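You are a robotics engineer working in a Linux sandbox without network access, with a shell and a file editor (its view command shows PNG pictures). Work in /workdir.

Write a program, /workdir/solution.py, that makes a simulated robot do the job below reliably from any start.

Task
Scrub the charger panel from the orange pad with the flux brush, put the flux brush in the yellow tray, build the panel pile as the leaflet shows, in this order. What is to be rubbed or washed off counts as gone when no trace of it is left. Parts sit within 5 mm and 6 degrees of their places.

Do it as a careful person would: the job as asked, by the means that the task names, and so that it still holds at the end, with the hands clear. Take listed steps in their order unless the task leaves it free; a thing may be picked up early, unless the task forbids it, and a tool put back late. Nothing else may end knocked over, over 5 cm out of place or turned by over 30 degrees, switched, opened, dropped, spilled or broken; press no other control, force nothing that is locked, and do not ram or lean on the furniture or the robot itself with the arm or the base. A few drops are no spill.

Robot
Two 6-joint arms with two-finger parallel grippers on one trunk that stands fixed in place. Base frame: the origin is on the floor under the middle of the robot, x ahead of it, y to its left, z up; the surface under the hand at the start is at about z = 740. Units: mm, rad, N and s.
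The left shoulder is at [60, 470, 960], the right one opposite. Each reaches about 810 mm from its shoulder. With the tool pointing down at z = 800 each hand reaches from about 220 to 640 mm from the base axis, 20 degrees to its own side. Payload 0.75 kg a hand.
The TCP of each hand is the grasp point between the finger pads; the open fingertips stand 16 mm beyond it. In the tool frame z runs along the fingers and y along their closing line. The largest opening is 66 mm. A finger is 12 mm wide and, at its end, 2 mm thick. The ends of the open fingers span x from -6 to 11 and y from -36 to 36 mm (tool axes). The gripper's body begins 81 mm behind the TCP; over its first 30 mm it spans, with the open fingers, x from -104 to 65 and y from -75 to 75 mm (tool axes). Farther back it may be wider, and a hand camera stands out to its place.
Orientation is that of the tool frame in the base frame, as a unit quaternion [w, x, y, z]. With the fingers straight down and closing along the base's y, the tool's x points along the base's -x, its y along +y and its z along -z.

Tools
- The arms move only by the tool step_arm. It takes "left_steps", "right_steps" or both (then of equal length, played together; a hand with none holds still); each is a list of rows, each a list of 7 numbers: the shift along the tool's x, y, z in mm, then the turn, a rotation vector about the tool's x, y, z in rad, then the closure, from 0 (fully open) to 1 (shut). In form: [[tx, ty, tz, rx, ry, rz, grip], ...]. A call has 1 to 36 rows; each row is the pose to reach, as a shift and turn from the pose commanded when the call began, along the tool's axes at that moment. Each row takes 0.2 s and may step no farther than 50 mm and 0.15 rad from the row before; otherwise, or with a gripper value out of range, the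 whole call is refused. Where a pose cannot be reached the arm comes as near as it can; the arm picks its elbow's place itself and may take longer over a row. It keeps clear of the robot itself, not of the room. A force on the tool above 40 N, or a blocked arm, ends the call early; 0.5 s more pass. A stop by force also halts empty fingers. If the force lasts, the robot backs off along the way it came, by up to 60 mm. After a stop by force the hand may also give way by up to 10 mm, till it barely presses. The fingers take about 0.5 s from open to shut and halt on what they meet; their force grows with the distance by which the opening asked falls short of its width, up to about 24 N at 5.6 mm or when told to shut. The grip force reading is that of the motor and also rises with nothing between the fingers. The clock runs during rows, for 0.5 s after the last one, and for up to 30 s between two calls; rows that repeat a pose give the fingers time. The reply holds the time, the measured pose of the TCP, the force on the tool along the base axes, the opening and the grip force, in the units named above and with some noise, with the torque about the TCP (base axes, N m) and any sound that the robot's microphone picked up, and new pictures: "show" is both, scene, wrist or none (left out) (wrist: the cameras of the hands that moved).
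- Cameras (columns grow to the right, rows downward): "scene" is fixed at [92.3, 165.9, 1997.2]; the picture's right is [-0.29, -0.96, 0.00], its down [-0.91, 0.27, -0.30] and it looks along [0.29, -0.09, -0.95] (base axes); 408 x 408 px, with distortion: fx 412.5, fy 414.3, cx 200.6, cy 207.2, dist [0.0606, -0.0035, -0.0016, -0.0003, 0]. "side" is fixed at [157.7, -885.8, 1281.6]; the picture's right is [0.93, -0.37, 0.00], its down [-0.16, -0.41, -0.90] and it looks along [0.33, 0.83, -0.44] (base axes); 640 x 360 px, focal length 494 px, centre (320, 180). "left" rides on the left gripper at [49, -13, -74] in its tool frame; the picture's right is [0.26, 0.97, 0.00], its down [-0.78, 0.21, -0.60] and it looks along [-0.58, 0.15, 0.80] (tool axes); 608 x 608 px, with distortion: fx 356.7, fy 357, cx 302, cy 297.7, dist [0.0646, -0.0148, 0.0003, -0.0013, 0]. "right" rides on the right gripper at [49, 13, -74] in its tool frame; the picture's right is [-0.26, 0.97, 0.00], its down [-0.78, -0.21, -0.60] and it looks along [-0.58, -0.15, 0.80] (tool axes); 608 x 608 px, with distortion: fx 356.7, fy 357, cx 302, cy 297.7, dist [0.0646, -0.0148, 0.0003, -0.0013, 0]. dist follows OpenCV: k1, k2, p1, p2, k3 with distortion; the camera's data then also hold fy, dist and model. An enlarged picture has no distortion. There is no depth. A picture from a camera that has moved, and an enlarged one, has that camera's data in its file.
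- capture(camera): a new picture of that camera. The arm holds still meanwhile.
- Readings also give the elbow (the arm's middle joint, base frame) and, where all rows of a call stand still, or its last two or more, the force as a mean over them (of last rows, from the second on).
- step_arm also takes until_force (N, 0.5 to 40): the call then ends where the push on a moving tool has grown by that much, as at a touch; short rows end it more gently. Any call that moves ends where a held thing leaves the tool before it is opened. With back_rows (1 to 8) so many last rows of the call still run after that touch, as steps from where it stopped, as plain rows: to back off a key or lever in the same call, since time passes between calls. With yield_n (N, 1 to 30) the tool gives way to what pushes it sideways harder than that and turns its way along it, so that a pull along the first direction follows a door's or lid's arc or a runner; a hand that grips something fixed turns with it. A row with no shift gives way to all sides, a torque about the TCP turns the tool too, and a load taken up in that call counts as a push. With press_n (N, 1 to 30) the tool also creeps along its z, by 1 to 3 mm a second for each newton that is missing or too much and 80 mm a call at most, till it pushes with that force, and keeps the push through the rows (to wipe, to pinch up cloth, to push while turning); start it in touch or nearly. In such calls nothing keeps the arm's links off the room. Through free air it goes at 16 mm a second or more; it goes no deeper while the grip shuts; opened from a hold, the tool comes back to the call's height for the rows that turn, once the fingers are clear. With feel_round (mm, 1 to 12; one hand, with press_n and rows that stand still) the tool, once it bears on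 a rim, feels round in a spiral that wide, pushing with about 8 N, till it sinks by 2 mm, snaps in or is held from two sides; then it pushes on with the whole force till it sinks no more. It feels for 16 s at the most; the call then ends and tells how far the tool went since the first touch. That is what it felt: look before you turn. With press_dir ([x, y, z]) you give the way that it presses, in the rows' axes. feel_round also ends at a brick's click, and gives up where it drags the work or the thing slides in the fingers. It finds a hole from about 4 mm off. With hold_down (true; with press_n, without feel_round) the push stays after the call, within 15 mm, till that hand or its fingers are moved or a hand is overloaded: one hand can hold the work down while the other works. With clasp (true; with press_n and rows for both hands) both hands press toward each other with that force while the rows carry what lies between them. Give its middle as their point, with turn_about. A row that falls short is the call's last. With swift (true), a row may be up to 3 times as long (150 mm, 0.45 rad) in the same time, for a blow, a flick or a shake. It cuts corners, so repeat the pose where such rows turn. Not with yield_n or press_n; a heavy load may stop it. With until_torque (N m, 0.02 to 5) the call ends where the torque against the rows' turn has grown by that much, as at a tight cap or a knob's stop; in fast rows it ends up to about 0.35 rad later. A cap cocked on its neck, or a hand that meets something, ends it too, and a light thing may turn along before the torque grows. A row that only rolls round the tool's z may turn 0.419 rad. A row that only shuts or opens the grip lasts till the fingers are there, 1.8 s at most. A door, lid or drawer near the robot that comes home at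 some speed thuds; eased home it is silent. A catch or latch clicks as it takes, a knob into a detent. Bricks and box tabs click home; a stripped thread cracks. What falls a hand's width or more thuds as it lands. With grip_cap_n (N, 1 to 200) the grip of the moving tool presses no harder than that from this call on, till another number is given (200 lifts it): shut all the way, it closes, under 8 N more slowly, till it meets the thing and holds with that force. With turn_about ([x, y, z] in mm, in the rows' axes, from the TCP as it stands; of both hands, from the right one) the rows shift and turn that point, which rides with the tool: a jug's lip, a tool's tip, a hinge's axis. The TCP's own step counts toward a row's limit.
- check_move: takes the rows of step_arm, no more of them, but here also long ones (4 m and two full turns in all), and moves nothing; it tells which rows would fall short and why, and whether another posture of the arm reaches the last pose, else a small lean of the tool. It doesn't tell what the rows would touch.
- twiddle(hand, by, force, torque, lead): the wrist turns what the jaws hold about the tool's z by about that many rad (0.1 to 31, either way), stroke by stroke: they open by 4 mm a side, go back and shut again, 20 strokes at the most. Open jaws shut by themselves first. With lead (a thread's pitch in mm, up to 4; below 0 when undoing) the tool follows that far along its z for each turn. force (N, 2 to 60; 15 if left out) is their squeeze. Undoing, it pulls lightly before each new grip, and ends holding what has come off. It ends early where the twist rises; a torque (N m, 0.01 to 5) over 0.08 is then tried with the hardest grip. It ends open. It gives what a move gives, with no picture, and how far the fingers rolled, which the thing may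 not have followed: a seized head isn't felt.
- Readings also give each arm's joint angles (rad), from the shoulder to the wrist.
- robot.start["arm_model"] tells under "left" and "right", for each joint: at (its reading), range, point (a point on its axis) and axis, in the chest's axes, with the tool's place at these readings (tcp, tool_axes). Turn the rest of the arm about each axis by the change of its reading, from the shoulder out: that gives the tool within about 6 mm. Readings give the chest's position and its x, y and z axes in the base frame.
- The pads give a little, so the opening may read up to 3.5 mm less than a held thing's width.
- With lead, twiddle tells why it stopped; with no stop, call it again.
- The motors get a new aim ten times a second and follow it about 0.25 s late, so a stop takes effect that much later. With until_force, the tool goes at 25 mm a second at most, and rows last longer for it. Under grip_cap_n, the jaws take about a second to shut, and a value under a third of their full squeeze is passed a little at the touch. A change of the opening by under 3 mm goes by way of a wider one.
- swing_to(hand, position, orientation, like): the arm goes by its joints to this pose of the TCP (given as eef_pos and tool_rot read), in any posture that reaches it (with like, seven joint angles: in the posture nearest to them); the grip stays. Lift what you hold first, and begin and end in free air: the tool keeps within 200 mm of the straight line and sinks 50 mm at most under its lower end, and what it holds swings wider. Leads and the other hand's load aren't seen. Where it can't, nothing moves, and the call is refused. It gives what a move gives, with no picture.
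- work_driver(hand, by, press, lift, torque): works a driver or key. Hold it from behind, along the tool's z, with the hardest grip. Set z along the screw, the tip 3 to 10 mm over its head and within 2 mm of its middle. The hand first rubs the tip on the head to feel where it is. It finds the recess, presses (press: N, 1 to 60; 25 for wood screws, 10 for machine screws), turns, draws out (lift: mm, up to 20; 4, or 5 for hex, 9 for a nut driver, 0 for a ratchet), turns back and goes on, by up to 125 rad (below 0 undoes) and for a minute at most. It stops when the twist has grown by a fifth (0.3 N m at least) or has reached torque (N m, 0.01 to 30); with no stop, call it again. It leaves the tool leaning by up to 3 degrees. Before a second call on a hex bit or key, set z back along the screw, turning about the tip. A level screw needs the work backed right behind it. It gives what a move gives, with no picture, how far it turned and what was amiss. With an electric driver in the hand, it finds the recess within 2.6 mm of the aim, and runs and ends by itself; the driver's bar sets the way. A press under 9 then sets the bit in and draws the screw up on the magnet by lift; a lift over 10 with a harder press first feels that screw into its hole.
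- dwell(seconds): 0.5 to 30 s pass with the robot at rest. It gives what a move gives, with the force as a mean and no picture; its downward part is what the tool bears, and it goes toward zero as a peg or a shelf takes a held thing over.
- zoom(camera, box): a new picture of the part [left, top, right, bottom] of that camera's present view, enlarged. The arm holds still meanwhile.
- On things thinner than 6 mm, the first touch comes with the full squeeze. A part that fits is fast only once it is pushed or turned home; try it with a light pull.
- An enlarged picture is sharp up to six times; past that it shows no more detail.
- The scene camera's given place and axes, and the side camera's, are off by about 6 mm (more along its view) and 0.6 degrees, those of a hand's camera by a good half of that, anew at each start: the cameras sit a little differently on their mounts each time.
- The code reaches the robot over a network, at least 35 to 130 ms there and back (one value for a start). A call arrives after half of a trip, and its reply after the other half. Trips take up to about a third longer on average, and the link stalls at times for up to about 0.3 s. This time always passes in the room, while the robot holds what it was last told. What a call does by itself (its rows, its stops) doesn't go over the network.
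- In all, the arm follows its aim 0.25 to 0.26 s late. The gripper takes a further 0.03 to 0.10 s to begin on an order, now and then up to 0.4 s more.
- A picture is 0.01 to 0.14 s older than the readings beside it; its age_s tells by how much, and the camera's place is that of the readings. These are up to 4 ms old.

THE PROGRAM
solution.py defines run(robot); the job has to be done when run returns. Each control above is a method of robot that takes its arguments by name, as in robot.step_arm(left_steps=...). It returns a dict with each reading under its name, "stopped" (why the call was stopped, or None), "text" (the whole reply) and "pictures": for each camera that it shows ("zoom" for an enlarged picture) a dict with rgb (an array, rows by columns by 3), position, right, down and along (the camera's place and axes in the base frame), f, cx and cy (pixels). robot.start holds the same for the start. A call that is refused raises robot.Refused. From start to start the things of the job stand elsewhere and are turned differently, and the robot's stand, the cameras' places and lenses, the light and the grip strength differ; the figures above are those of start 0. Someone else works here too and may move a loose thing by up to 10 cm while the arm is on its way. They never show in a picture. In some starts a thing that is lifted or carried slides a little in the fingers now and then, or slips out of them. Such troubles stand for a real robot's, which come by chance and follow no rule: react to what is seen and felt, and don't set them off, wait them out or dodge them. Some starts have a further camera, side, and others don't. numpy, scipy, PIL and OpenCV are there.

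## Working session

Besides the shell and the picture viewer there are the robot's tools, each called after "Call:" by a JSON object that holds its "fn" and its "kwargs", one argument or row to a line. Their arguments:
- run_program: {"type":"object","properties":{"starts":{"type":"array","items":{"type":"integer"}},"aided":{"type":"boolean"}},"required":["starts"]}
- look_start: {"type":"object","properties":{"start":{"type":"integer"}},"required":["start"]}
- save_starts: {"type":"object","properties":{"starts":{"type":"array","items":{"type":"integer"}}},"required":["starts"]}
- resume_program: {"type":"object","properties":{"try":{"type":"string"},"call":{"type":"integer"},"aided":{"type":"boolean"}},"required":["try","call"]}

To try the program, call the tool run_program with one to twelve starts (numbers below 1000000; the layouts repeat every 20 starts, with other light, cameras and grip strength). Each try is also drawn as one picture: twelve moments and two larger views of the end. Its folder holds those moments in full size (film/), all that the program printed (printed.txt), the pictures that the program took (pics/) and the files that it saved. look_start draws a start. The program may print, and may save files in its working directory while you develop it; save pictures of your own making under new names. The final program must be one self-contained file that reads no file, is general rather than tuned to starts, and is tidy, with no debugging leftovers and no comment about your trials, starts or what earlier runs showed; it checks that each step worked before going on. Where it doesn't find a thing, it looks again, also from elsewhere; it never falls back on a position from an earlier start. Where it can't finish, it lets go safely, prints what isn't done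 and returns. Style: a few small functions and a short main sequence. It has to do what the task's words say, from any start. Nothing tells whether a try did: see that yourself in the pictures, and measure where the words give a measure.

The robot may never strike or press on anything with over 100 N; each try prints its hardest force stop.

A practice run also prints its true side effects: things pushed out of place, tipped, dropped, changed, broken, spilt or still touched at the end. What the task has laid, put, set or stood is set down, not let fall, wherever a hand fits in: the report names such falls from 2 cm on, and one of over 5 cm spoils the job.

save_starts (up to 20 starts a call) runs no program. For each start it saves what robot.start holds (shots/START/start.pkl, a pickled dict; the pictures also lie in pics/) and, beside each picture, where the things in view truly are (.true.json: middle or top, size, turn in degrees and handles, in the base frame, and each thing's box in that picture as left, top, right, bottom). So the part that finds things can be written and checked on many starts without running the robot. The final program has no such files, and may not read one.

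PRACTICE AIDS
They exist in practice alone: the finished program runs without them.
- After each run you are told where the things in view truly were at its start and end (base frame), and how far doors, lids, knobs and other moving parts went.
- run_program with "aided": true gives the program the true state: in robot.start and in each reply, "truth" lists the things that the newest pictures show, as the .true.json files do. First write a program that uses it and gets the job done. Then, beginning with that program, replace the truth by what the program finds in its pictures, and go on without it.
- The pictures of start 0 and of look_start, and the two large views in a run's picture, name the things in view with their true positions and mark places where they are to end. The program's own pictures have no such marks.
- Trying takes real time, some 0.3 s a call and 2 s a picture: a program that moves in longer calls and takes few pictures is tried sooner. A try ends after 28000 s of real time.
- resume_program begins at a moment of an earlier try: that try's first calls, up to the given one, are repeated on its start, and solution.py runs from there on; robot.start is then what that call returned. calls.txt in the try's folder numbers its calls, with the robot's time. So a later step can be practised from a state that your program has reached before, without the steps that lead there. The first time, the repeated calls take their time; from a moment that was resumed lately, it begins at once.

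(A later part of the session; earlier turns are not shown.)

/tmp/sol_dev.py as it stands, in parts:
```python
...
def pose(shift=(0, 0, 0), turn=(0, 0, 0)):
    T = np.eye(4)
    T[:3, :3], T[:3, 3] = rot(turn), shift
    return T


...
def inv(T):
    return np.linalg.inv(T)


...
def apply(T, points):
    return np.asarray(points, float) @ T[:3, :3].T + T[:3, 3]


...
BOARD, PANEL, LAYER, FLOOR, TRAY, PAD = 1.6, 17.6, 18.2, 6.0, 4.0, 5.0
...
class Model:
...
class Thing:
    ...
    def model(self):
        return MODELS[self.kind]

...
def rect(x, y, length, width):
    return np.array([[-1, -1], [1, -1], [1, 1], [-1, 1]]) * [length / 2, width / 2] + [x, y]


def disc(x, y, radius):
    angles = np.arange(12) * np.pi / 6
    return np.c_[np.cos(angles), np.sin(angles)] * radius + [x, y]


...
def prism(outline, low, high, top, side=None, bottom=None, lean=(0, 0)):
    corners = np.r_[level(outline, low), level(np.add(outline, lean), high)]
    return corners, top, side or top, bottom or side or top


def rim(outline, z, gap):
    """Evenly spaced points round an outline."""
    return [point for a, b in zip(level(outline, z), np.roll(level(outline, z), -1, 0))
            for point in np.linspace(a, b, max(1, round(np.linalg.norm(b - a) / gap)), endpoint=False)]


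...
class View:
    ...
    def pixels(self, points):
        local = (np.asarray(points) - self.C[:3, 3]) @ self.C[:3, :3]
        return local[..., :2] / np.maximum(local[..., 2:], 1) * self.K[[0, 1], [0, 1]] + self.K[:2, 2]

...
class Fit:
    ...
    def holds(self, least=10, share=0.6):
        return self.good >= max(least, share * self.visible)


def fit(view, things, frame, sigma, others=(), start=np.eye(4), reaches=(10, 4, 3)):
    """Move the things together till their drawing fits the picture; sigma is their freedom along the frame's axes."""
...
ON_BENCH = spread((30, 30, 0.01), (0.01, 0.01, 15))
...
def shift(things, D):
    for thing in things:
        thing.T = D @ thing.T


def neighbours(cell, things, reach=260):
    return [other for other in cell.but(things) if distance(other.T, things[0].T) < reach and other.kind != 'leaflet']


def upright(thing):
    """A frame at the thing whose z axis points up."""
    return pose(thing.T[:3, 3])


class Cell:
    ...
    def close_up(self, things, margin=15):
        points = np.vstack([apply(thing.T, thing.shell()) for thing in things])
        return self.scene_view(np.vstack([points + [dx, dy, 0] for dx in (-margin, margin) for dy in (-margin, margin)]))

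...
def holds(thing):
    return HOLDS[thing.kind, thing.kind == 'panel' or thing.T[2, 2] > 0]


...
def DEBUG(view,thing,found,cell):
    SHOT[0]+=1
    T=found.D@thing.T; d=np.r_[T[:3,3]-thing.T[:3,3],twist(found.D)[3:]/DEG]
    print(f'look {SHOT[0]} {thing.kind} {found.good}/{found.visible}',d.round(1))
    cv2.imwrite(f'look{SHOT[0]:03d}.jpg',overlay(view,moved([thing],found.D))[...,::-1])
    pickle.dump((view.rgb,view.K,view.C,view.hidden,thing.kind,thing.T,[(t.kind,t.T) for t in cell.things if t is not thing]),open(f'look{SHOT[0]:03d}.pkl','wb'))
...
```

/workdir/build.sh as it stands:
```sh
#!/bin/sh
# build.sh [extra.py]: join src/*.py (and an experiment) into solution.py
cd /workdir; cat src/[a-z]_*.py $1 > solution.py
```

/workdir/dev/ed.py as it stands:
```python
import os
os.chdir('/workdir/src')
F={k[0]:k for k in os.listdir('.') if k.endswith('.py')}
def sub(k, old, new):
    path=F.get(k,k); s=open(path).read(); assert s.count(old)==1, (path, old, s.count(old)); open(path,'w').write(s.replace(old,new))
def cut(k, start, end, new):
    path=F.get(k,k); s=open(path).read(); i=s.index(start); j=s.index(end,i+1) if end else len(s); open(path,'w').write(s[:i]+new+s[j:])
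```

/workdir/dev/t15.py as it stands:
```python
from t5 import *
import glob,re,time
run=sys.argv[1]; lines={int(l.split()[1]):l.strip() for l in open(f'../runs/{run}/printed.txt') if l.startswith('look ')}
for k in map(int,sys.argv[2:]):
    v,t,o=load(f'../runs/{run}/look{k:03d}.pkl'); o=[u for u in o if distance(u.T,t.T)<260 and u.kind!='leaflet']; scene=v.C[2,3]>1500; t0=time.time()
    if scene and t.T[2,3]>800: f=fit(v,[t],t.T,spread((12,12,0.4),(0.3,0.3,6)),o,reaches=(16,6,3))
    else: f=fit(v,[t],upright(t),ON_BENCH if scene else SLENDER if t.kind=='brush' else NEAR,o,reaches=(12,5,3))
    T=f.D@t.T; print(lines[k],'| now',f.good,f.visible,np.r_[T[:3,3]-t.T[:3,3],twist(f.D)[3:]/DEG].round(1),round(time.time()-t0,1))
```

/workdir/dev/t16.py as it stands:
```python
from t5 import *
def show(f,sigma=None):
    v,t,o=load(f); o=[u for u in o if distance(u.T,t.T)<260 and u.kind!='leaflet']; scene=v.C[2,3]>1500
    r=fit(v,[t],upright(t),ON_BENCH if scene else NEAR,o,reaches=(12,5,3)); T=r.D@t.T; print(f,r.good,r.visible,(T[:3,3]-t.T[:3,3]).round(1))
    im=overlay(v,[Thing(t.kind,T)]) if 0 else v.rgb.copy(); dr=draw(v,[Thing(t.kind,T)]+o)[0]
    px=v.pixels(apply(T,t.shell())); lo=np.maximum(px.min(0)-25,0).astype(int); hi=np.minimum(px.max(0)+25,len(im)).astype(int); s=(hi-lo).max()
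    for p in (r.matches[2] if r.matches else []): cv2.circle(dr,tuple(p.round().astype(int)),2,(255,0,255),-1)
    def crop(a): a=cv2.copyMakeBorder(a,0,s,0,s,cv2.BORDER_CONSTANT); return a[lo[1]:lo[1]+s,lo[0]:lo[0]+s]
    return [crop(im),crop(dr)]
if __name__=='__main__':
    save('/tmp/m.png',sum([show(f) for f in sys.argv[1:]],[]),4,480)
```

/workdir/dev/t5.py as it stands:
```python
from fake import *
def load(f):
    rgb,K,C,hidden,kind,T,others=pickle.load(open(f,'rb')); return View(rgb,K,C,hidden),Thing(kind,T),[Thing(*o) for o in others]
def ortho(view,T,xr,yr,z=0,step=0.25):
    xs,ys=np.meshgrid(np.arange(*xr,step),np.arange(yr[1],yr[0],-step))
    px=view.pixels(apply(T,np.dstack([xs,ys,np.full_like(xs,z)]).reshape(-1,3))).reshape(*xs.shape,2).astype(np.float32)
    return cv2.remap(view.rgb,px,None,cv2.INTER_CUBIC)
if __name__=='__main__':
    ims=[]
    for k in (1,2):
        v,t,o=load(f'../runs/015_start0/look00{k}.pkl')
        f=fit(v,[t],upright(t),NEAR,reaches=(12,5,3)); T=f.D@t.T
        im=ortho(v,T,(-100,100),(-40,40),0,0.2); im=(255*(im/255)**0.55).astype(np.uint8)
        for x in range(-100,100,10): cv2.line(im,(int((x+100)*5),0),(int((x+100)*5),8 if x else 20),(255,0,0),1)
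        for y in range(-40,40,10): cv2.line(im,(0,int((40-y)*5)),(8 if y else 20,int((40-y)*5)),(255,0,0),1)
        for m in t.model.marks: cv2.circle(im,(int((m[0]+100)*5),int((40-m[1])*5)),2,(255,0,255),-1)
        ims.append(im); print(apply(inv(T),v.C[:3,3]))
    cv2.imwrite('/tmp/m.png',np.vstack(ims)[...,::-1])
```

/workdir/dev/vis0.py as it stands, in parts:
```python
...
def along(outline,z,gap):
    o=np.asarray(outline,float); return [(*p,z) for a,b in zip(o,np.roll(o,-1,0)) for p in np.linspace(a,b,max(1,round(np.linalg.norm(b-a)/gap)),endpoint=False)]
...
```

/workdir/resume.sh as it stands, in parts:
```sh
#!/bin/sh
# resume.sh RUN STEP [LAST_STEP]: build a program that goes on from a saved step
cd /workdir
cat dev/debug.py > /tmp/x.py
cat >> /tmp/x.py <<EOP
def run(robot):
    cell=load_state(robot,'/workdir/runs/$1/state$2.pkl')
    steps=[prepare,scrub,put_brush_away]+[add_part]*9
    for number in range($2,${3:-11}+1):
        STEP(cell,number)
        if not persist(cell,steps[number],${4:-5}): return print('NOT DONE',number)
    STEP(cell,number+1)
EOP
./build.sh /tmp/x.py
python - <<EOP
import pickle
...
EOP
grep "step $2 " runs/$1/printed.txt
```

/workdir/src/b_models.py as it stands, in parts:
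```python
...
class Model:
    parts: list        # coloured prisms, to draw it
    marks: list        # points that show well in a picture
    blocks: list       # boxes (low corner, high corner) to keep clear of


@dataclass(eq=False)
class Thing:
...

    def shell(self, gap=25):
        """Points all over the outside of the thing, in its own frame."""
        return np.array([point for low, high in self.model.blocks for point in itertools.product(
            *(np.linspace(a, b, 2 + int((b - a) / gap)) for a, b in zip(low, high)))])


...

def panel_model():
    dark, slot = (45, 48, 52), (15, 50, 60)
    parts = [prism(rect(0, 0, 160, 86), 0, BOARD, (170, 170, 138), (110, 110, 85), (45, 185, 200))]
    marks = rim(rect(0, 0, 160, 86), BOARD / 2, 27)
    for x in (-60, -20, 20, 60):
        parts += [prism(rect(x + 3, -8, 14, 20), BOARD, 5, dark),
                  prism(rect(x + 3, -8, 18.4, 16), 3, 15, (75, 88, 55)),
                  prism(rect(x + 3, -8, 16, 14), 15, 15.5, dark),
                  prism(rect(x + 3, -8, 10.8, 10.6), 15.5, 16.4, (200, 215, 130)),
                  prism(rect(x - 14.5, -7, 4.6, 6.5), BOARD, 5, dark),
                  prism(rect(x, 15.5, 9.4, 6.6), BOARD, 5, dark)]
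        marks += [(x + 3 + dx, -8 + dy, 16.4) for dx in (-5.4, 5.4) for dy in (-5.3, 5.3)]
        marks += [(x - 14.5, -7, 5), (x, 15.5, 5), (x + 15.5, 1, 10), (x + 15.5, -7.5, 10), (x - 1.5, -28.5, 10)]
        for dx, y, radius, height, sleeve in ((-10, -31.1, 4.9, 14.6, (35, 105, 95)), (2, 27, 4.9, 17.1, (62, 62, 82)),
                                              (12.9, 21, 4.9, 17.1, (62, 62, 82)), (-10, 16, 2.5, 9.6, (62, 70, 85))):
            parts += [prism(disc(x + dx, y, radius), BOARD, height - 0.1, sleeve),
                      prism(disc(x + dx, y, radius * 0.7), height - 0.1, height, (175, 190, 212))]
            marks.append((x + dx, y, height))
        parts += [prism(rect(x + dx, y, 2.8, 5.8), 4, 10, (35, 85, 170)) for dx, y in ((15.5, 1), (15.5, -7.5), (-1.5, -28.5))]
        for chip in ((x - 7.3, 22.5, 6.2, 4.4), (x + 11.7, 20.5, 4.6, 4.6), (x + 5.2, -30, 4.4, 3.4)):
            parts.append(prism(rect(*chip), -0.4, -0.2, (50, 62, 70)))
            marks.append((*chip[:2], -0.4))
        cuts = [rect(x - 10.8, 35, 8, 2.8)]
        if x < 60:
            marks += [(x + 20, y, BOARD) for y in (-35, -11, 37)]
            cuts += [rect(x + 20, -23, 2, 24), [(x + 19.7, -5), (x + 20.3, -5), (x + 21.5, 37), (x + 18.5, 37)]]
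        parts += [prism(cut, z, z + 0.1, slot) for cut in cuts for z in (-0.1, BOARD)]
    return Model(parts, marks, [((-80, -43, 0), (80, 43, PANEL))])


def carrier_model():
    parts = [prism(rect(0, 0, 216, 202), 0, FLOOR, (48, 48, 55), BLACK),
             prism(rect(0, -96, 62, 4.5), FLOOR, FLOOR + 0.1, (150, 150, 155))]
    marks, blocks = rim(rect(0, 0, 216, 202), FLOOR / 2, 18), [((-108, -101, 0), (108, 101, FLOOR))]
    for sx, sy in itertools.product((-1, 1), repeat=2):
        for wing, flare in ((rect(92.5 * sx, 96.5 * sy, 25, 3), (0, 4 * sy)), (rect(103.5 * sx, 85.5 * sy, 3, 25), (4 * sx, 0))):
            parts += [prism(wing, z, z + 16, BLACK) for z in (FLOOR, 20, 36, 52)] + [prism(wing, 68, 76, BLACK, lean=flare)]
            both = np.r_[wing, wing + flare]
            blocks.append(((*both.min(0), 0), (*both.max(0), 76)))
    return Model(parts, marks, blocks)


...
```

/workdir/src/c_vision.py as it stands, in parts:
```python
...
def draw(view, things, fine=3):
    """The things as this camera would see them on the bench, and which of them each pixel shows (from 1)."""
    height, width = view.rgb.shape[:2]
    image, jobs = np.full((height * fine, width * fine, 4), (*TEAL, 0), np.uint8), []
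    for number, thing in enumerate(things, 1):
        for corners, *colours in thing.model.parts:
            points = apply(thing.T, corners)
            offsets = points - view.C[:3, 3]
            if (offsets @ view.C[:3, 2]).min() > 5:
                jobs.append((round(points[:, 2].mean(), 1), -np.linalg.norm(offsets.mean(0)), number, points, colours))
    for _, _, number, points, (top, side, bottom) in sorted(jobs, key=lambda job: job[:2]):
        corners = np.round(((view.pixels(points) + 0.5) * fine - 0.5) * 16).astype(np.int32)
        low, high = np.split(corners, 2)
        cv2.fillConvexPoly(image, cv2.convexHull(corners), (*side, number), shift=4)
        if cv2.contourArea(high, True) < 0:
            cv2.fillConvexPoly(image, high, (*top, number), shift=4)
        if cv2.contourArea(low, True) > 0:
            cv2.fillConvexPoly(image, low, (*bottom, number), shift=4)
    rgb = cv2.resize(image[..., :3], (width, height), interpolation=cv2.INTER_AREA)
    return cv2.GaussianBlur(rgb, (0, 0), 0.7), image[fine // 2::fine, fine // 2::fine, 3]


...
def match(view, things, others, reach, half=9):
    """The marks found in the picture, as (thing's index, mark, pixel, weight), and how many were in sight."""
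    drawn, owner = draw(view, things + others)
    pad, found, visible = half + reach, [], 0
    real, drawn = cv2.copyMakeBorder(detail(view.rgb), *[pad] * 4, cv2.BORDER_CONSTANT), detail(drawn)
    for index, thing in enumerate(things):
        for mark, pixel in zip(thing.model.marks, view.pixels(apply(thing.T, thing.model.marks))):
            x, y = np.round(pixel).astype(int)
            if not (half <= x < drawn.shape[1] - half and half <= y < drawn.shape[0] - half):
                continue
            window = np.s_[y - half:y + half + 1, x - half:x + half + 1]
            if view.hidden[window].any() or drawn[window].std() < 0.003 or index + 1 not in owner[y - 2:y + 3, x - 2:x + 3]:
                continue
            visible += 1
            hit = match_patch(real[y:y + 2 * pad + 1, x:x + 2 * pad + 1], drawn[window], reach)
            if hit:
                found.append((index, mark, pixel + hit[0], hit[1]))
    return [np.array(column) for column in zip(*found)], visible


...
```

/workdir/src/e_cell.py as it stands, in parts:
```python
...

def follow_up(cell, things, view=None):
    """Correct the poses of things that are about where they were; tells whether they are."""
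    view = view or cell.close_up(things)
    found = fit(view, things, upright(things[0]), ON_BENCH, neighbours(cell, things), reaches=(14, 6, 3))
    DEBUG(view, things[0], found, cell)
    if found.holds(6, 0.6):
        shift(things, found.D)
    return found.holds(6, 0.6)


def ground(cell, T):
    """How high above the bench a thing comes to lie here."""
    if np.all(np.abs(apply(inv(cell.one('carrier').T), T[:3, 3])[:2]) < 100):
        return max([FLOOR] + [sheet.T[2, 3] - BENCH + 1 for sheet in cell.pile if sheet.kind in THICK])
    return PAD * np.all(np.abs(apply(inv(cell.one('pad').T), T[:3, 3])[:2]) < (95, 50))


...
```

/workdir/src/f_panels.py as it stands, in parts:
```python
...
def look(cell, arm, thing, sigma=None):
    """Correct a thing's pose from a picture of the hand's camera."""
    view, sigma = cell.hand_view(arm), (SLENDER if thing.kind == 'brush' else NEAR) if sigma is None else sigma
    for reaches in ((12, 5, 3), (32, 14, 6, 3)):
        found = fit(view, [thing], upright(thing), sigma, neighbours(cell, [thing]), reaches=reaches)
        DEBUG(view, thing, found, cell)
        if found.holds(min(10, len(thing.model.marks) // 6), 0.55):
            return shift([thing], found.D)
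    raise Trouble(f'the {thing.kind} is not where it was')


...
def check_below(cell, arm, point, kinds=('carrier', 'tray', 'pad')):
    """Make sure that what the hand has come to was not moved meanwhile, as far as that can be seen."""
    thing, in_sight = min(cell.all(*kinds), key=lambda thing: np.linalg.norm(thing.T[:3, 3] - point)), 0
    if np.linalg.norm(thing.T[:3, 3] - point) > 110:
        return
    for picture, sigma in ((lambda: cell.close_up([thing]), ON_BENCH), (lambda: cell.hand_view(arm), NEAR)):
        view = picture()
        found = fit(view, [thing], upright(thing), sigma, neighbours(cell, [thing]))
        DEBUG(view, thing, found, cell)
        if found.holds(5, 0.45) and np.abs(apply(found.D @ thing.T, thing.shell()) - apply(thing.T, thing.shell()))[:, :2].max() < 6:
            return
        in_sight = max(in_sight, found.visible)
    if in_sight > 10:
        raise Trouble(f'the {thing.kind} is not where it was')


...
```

View /tmp/m.png

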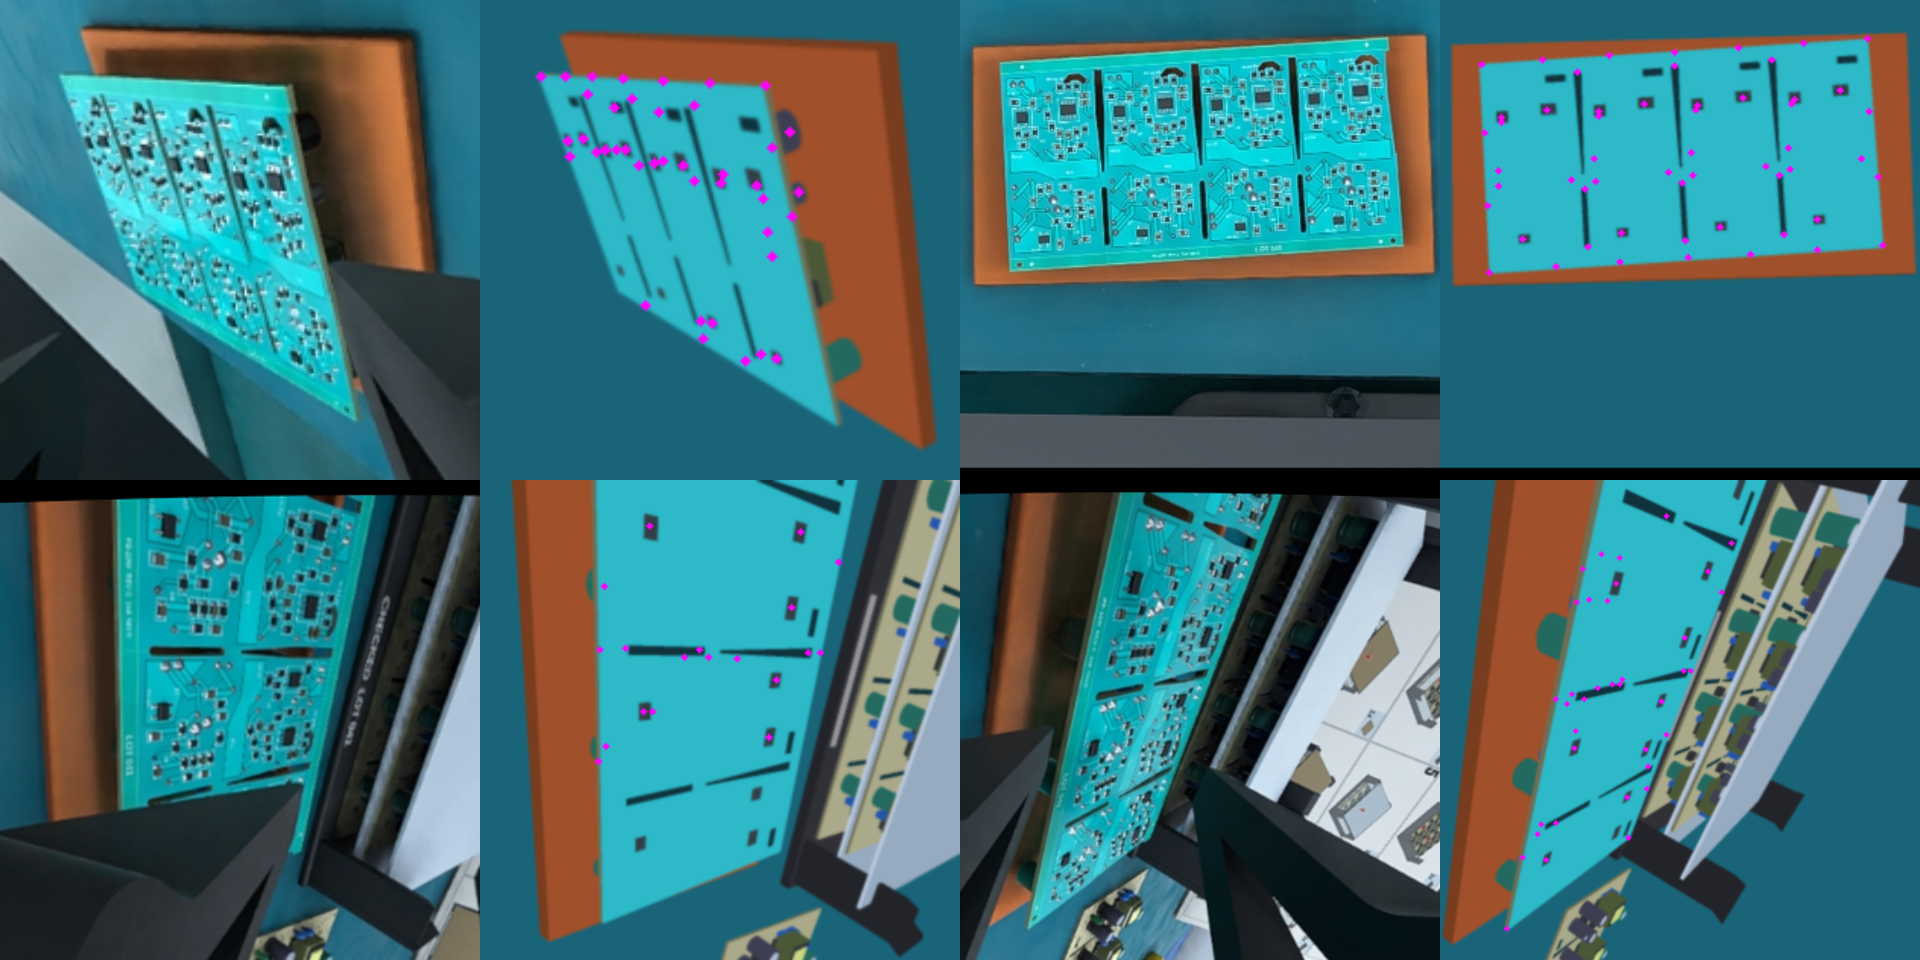

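View /tmp/n.png

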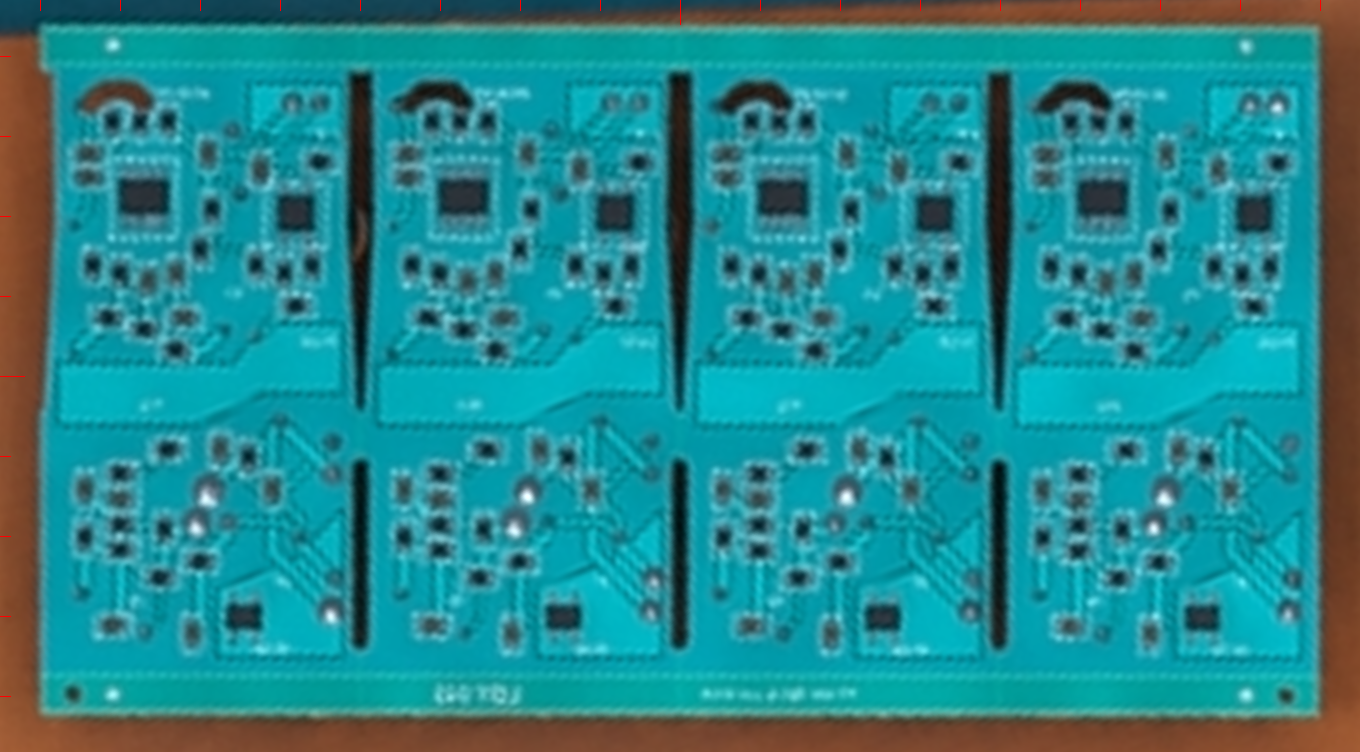

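```bash
cd /workdir/dev; python - <<'EOF'
from ed import *
sub('b',"    blocks: list       # boxes (low corner, high corner) to keep clear of\n","    blocks: list       # boxes (low corner, high corner) to keep clear of\n    back: tuple = ()   # further parts, and other marks, for a view of its underside\n")
sub('b',"    def shell(self",'''    def seen_from(self, C):
        """The parts to draw and the marks to look for."""
        if self.model.back and (C - self.T)[:3, 3] @ self.T[:3, 2] < 0:
            return self.model.parts + self.model.back[0], self.model.back[1]
        return self.model.parts, self.model.marks

    def shell(self''')
cut('b','def panel_model','def carrier_model','''def panel_back(x):
    """The chips on the solder side of one board."""
    large = [(-7.2, 22.3, 6.2, 4.4), (11.8, 20.4, 4.6, 4.6), (5.4, -30, 4.4, 3.4)]
    small = [(-11, 32), (-7.5, 32), (-4, 32), (-14, 28), (-14, 25), (1, 28), (7.5, 26), (15, 27), (1.5, 21), (0, 16), (-13.5, 14), (-10, 13),
             (-6.5, 12), (-3, 13), (7, 14), (10.5, 13), (14, 14), (12, 9), (-11.5, 7.5), (-7, 6), (-2, 7.5), (-3, 3), (-4, -9), (2.5, -9), (6, -10),
             (9, -14), (-10, -12), (-10, -15.5), (-10, -18.5), (-10, -22), (-14.5, -14), (-14.5, -20), (-4.5, -19), (0, -23), (-5, -25), (-11, -31)]
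    chips = [rect(*chip) + [x, 0] for chip in large + [(*at, 2, 2) for at in small]]
    return [prism(chip, -0.4, -0.2, (50, 62, 70)) for chip in chips], [(x + dx, y, -0.4) for dx, y, *_ in large + small[1::8]]


def panel_model():
    dark, slot = (45, 48, 52), (15, 50, 60)
    parts = [prism(rect(0, 0, 160, 86), 0, BOARD, (170, 170, 138), (110, 110, 85), (45, 185, 200))]
    marks = rim(rect(0, 0, 160, 86), BOARD / 2, 27)
    back = [], list(marks)
    for x in (-60, -20, 20, 60):
        parts += [prism(rect(x + 3, -8, 14, 20), BOARD, 5, dark),
                  prism(rect(x + 3, -8, 18.4, 16), 3, 15, (75, 88, 55)),
                  prism(rect(x + 3, -8, 16, 14), 15, 15.5, dark),
                  prism(rect(x + 3, -8, 10.8, 10.6), 15.5, 16.4, (200, 215, 130)),
                  prism(rect(x - 14.5, -7, 4.6, 6.5), BOARD, 5, dark),
                  prism(rect(x, 15.5, 9.4, 6.6), BOARD, 5, dark)]
        marks += [(x + 3 + dx, -8 + dy, 16.4) for dx in (-5.4, 5.4) for dy in (-5.3, 5.3)]
        marks += [(x - 14.5, -7, 5), (x, 15.5, 5), (x + 15.5, 1, 10), (x + 15.5, -7.5, 10), (x - 1.5, -28.5, 10)]
        for dx, y, radius, height, sleeve in ((-10, -31.1, 4.9, 14.6, (35, 105, 95)), (2, 27, 4.9, 17.1, (62, 62, 82)),
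                                              (12.9, 21, 4.9, 17.1, (62, 62, 82)), (-10, 16, 2.5, 9.6, (62, 70, 85))):
            parts += [prism(disc(x + dx, y, radius), BOARD, height - 0.1, sleeve),
                      prism(disc(x + dx, y, radius * 0.7), height - 0.1, height, (175, 190, 212))]
            marks.append((x + dx, y, height))
        parts += [prism(rect(x + dx, y, 2.8, 5.8), 4, 10, (35, 85, 170)) for dx, y in ((15.5, 1), (15.5, -7.5), (-1.5, -28.5))]
        cuts, ends = [rect(x - 10.8, 35, 8, 2.8)], [(x + 20, y) for y in (-35, -11, 37) if x < 60]
        if ends:
            cuts += [rect(x + 20, -23, 2, 24), [(x + 19.7, -5), (x + 20.3, -5), (x + 21.5, 37), (x + 18.5, 37)]]
        parts += [prism(cut, BOARD, BOARD + 0.1, slot) for cut in cuts]
        marks += [(*end, BOARD) for end in ends]
        chips, spots = panel_back(x)
        back = back[0] + chips + [prism(cut, -0.1, 0, slot) for cut in cuts], back[1] + spots + [(*end, 0) for end in ends]
    return Model(parts, marks, [((-80, -43, 0), (80, 43, PANEL))], back)


''')
sub('c',"in thing.model.parts:","in thing.seen_from(view.C)[0]:")
sub('c',"jobs.append((round(points[:, 2].mean(), 1), -np","jobs.append((round(thing.T[2, 3] + np.sign(thing.T[2, 2]) * corners[:, 2].mean(), 1), -np")
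sub('c',"        for mark, pixel in zip(thing.model.marks, view.pixels(apply(thing.T, thing.model.marks))):\n","        marks = thing.seen_from(view.C)[1]\n        for mark, pixel in zip(marks, view.pixels(apply(thing.T, marks))):\n")
sub('f',"if found.holds(min(10, len(thing.model.marks) // 6), 0.55):","if found.holds(min(10, len(thing.model.marks) // 6), 0.5):")
EOF
python t16.py ../runs/024_start2/look080.pkl ../runs/024_start2/look077.pkl ../runs/022_start0/look078.pkl ../runs/022_start0/look079.pkl; python t15.py 022_start0 14 15 16 17 27 28 84 87; python t15.py 023_start2 16 17 20 21; grep 'look.*holder' ../runs/024_start2/printed.txt | head -3;  python t16.py ../runs/024_start2/look074.pkl ../runs/024_start2/look080.pkl
```

```text
../runs/024_start2/look080.pkl 53 55 [ 3.2 -1.7 -0.2]
../runs/024_start2/look077.pkl 59 59 [-0.2 -0.1 -0. ]
../runs/022_start0/look078.pkl 23 24 [-0.  -0.9 -2.7]
../runs/022_start0/look079.pkl 40 42 [-0.3 -0.1  0.4]
look 14 panel 53/73 [ 1.  -0.5 -4.9  0.7  0.7  0.9] | now 48 50 [-0.3 -0.1 -0.   0.   0.   1. ] 0.3
look 15 panel 13/20 [ 1.1  0.5  0.7 -0.1  1.5  0.8] | now 14 17 [ 2.   2.5 -0.8 -0.1  0.6  0.9] 0.3
look 16 panel 41/63 [ 1.  -0.4 -4.8  0.3  0.2  1. ] | now 43 43 [-0.3 -0.  -0.   0.  -0.   1.1] 0.3
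look 17 panel 27/41 [ 0.9 -0.2 -4.1  0.3 -0.   1. ] | now 30 31 [-0.2 -0.1 -0.   0.  -0.   1.1] 0.2
look 27 panel 75/76 [ 0.3 -1.9  1.4 -0.2 -0.1 -0.4] | now 66 66 [ 0.4 -1.9  1.3 -0.2 -0.  -0.4] 0.4
look 28 panel 37/43 [-0.7  0.9 -0.5 -0.2  0.3 -0.1] | now 34 38 [-0.7  0.9 -0.5 -0.1  0.3 -0. ] 0.3
look 84 panel 35/84 [ 0. -0.  0.  0.  0.  0.] | now 74 76 [ 3.6 -1.5 -2.3  0.4  0.1  0.1] 0.3
look 87 panel 87/91 [ 3.1 -0.6 -0.   0.   0.   0.2] | now 75 79 [ 3.1 -0.7 -0.   0.   0.   0.2] 0.3
look 16 panel 18/26 [ 1.1  0.5 -5.4  0.3  0.5 -0.3] | now 18 21 [ 0.5  0.  -0.  -0.   0.  -0.2] 0.2
look 17 panel 8/16 [ 2.2  1.  -3.6 -0.3  0.5  0.1] | now 11 16 [ 2.1  0.8 -2.7 -0.5 -0.2 -0.4] 0.3
look 20 panel 17/26 [ 1.2  0.4 -5.7  0.4  0.2  0.1] | now 17 21 [ 0.5 -0.1 -0.  -0.   0.   0.2] 0.2
look 21 panel 6/14 [ 1.9  0.2 -1.5 -0.5 -0.1 -0.5] | now 11 14 [ 1.4  0.1 -1.8 -0.4 -0.3 -0.1] 0.3
look 65 holder 26/45 [-0.7  0.1 -0.   0.   0.  -0.8]
look 70 holder 26/45 [0. 0. 0. 0. 0. 0.]
look 74 holder 25/45 [-0.1 -0.1 -0.  -0.   0.   0. ]
../runs/024_start2/look074.pkl 11 11 [-0.3  0.1 -0. ]
../runs/024_start2/look080.pkl 53 55 [ 3.2 -1.7 -0.2]
```

View /tmp/m.png

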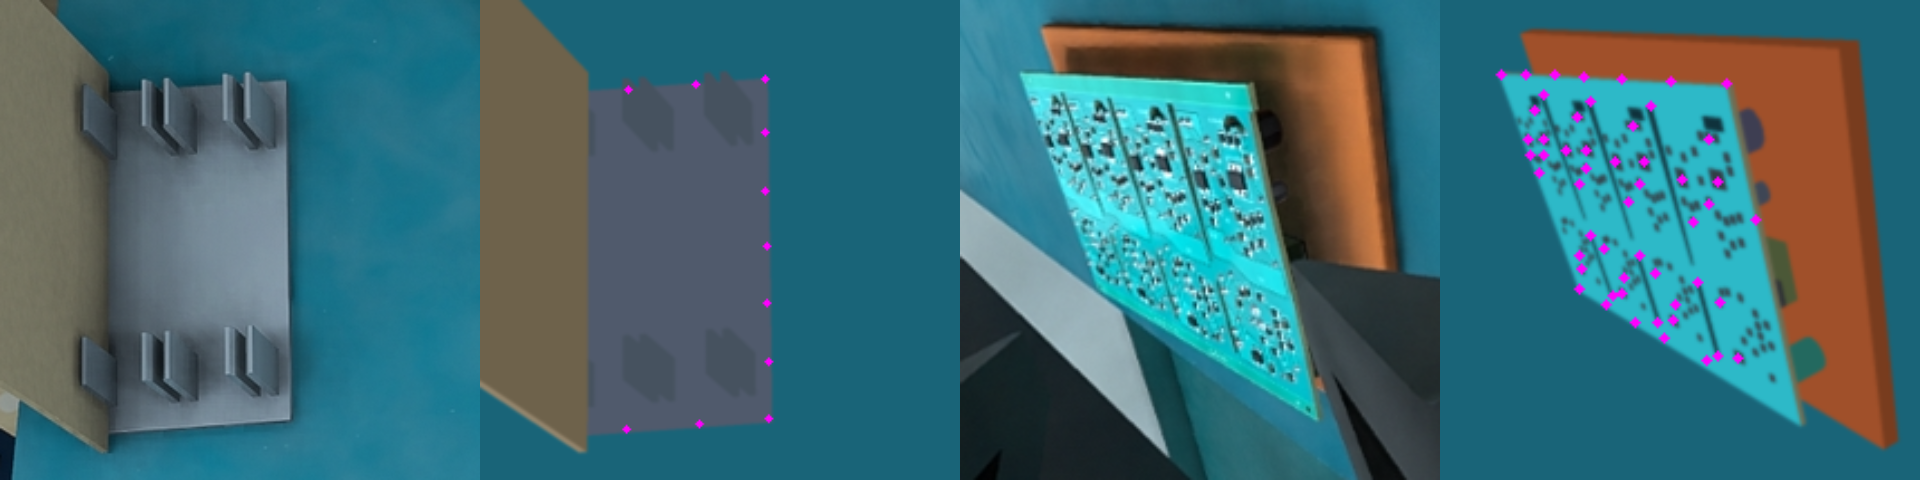

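```bash
cd /workdir/dev; python - <<'EOF'
from ed import *
cut('e','def follow_up','def ground','''def track(cell, view, things, sigma, reaches):
    """Fit things where they were; a panel's four boards are alike, so it may fit better one board further along."""
    T, others = things[0].T, neighbours(cell, things)
    found = fit(view, things, upright(things[0]), sigma, others, reaches=reaches)
    for step in (40, -40) if things[0].kind == 'panel' and not found.holds(share=0.9) else ():
        other = fit(view, things, upright(things[0]), sigma, others, T @ pose((step, 0, 0)) @ inv(T), reaches)
        found = other if other.holds(found.good + 4, found.good / max(found.visible, 1) + 0.1) else found
    DEBUG(view, things[0], found, cell)
    return found


def travelled(thing, D):
    """How far this motion takes any part of the thing sideways."""
    return np.linalg.norm((apply(D @ thing.T, thing.shell()) - apply(thing.T, thing.shell()))[:, :2], axis=1).max()


def follow_up(cell, things, view=None):
    """Correct the poses of things that are about where they were; tells whether they are."""
    found = track(cell, view or cell.close_up(things), things, ON_BENCH, (14, 6, 3))
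    if found.holds(6):
        shift(things, found.D)
    return found.holds(6)


''')
sub('f','''        found = fit(view, [thing], upright(thing), sigma, neighbours(cell, [thing]), reaches=reaches)
        DEBUG(view, thing, found, cell)
        if found.holds(min(10, len(thing.model.marks) // 6), 0.5):
''','''        found = track(cell, view, [thing], sigma, reaches)
        if found.holds(min(10, len(thing.model.marks) // 6), 0.55) and (thing is arm.held or travelled(thing, found.D) < 20):
''')
sub('f','''        view = picture()
        found = fit(view, [thing], upright(thing), sigma, neighbours(cell, [thing]))
        DEBUG(view, thing, found, cell)
        if found.holds(5, 0.45) and np.abs(apply(found.D @ thing.T, thing.shell()) - apply(thing.T, thing.shell()))[:, :2].max() < 6:
''','''        found = track(cell, picture(), [thing], sigma, (10, 4, 3))
        if found.holds(5) and travelled(thing, found.D) < 6:
''')
EOF
cd ..; ./resume.sh 024_start2 10; grep -n ' 583.1 s' runs/024_start2/calls.txt
```

```text
time 583.1
===== step 10 t=583.1 calls=257 cpu=53 wall=15:52:26
301:301 583.1 s step_arm
302:302 583.1 s zoom
```

```bash
cd /workdir && ls && ls src dev runs && wc -l src/*.py solution.py && cat build.sh resume.sh
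```

```text
build.sh
data
dev
dump.py
mont.py
pics
resume.sh
runs
shots
solution.py
src
start0
dev:
__pycache__
cal_s0.py
debug.py
dirt.py
ed.py
fake.py
kin.py
panelfit.pkl
t1.py
t10.py
t11.py
t12.py
t13.py
t14.py
t15.py
t16.py
t2.py
t3.py
t4.py
t5.py
t6.py
t7.py
t8.py
t9.py
util.py
vis0.py
world.py
x1.py
x2.py
x3.py
x4.py
x5.py
x6.py
x7.py
x8.py

runs:
002_start0
003_start0
004_start0
005_start0
006_start0
007_start0
008_start0
008_start1
008_start2
008_start3
009_start0
010_start0
011_start0
012_start0
013_start0
014_start0
015_start0
016_start0
017_start0
018_start0
019_start0
020_start0
021_start0
022_start0
023_start2
024_start2

src:
a_base.py
b_models.py
c_vision.py
d_arm.py
e_cell.py
f_panels.py
g_plates.py
h_brush.py
i_pile.py
j_main.py
    68 src/a_base.py
   156 src/b_models.py
   190 src/c_vision.py
   257 src/d_arm.py
   336 src/e_cell.py
   221 src/f_panels.py
   200 src/g_plates.py
   152 src/h_brush.py
   104 src/i_pile.py
    81 src/j_main.py
  1840 solution.py
  3605 total
#!/bin/sh
# build.sh [extra.py]: join src/*.py (and an experiment) into solution.py
cd /workdir; cat src/[a-z]_*.py $1 > solution.py
#!/bin/sh
# resume.sh RUN STEP [LAST_STEP]: build a program that goes on from a saved step
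cd /workdir
cat dev/debug.py > /tmp/x.py
cat >> /tmp/x.py <<EOP
def run(robot):
    cell=load_state(robot,'/workdir/runs/$1/state$2.pkl')
    steps=[prepare,scrub,put_brush_away]+[add_part]*9
    for number in range($2,${3:-11}+1):
        STEP(cell,number)
        if not persist(cell,steps[number],${4:-5}): return print('NOT DONE',number)
    STEP(cell,number+1)
EOP
./build.sh /tmp/x.py
python - <<EOP
import pickle
t=pickle.load(open('runs/$1/state$2.pkl','rb'))['reply']['time']; print('time',t)
EOP
grep "step $2 " runs/$1/printed.txt
```

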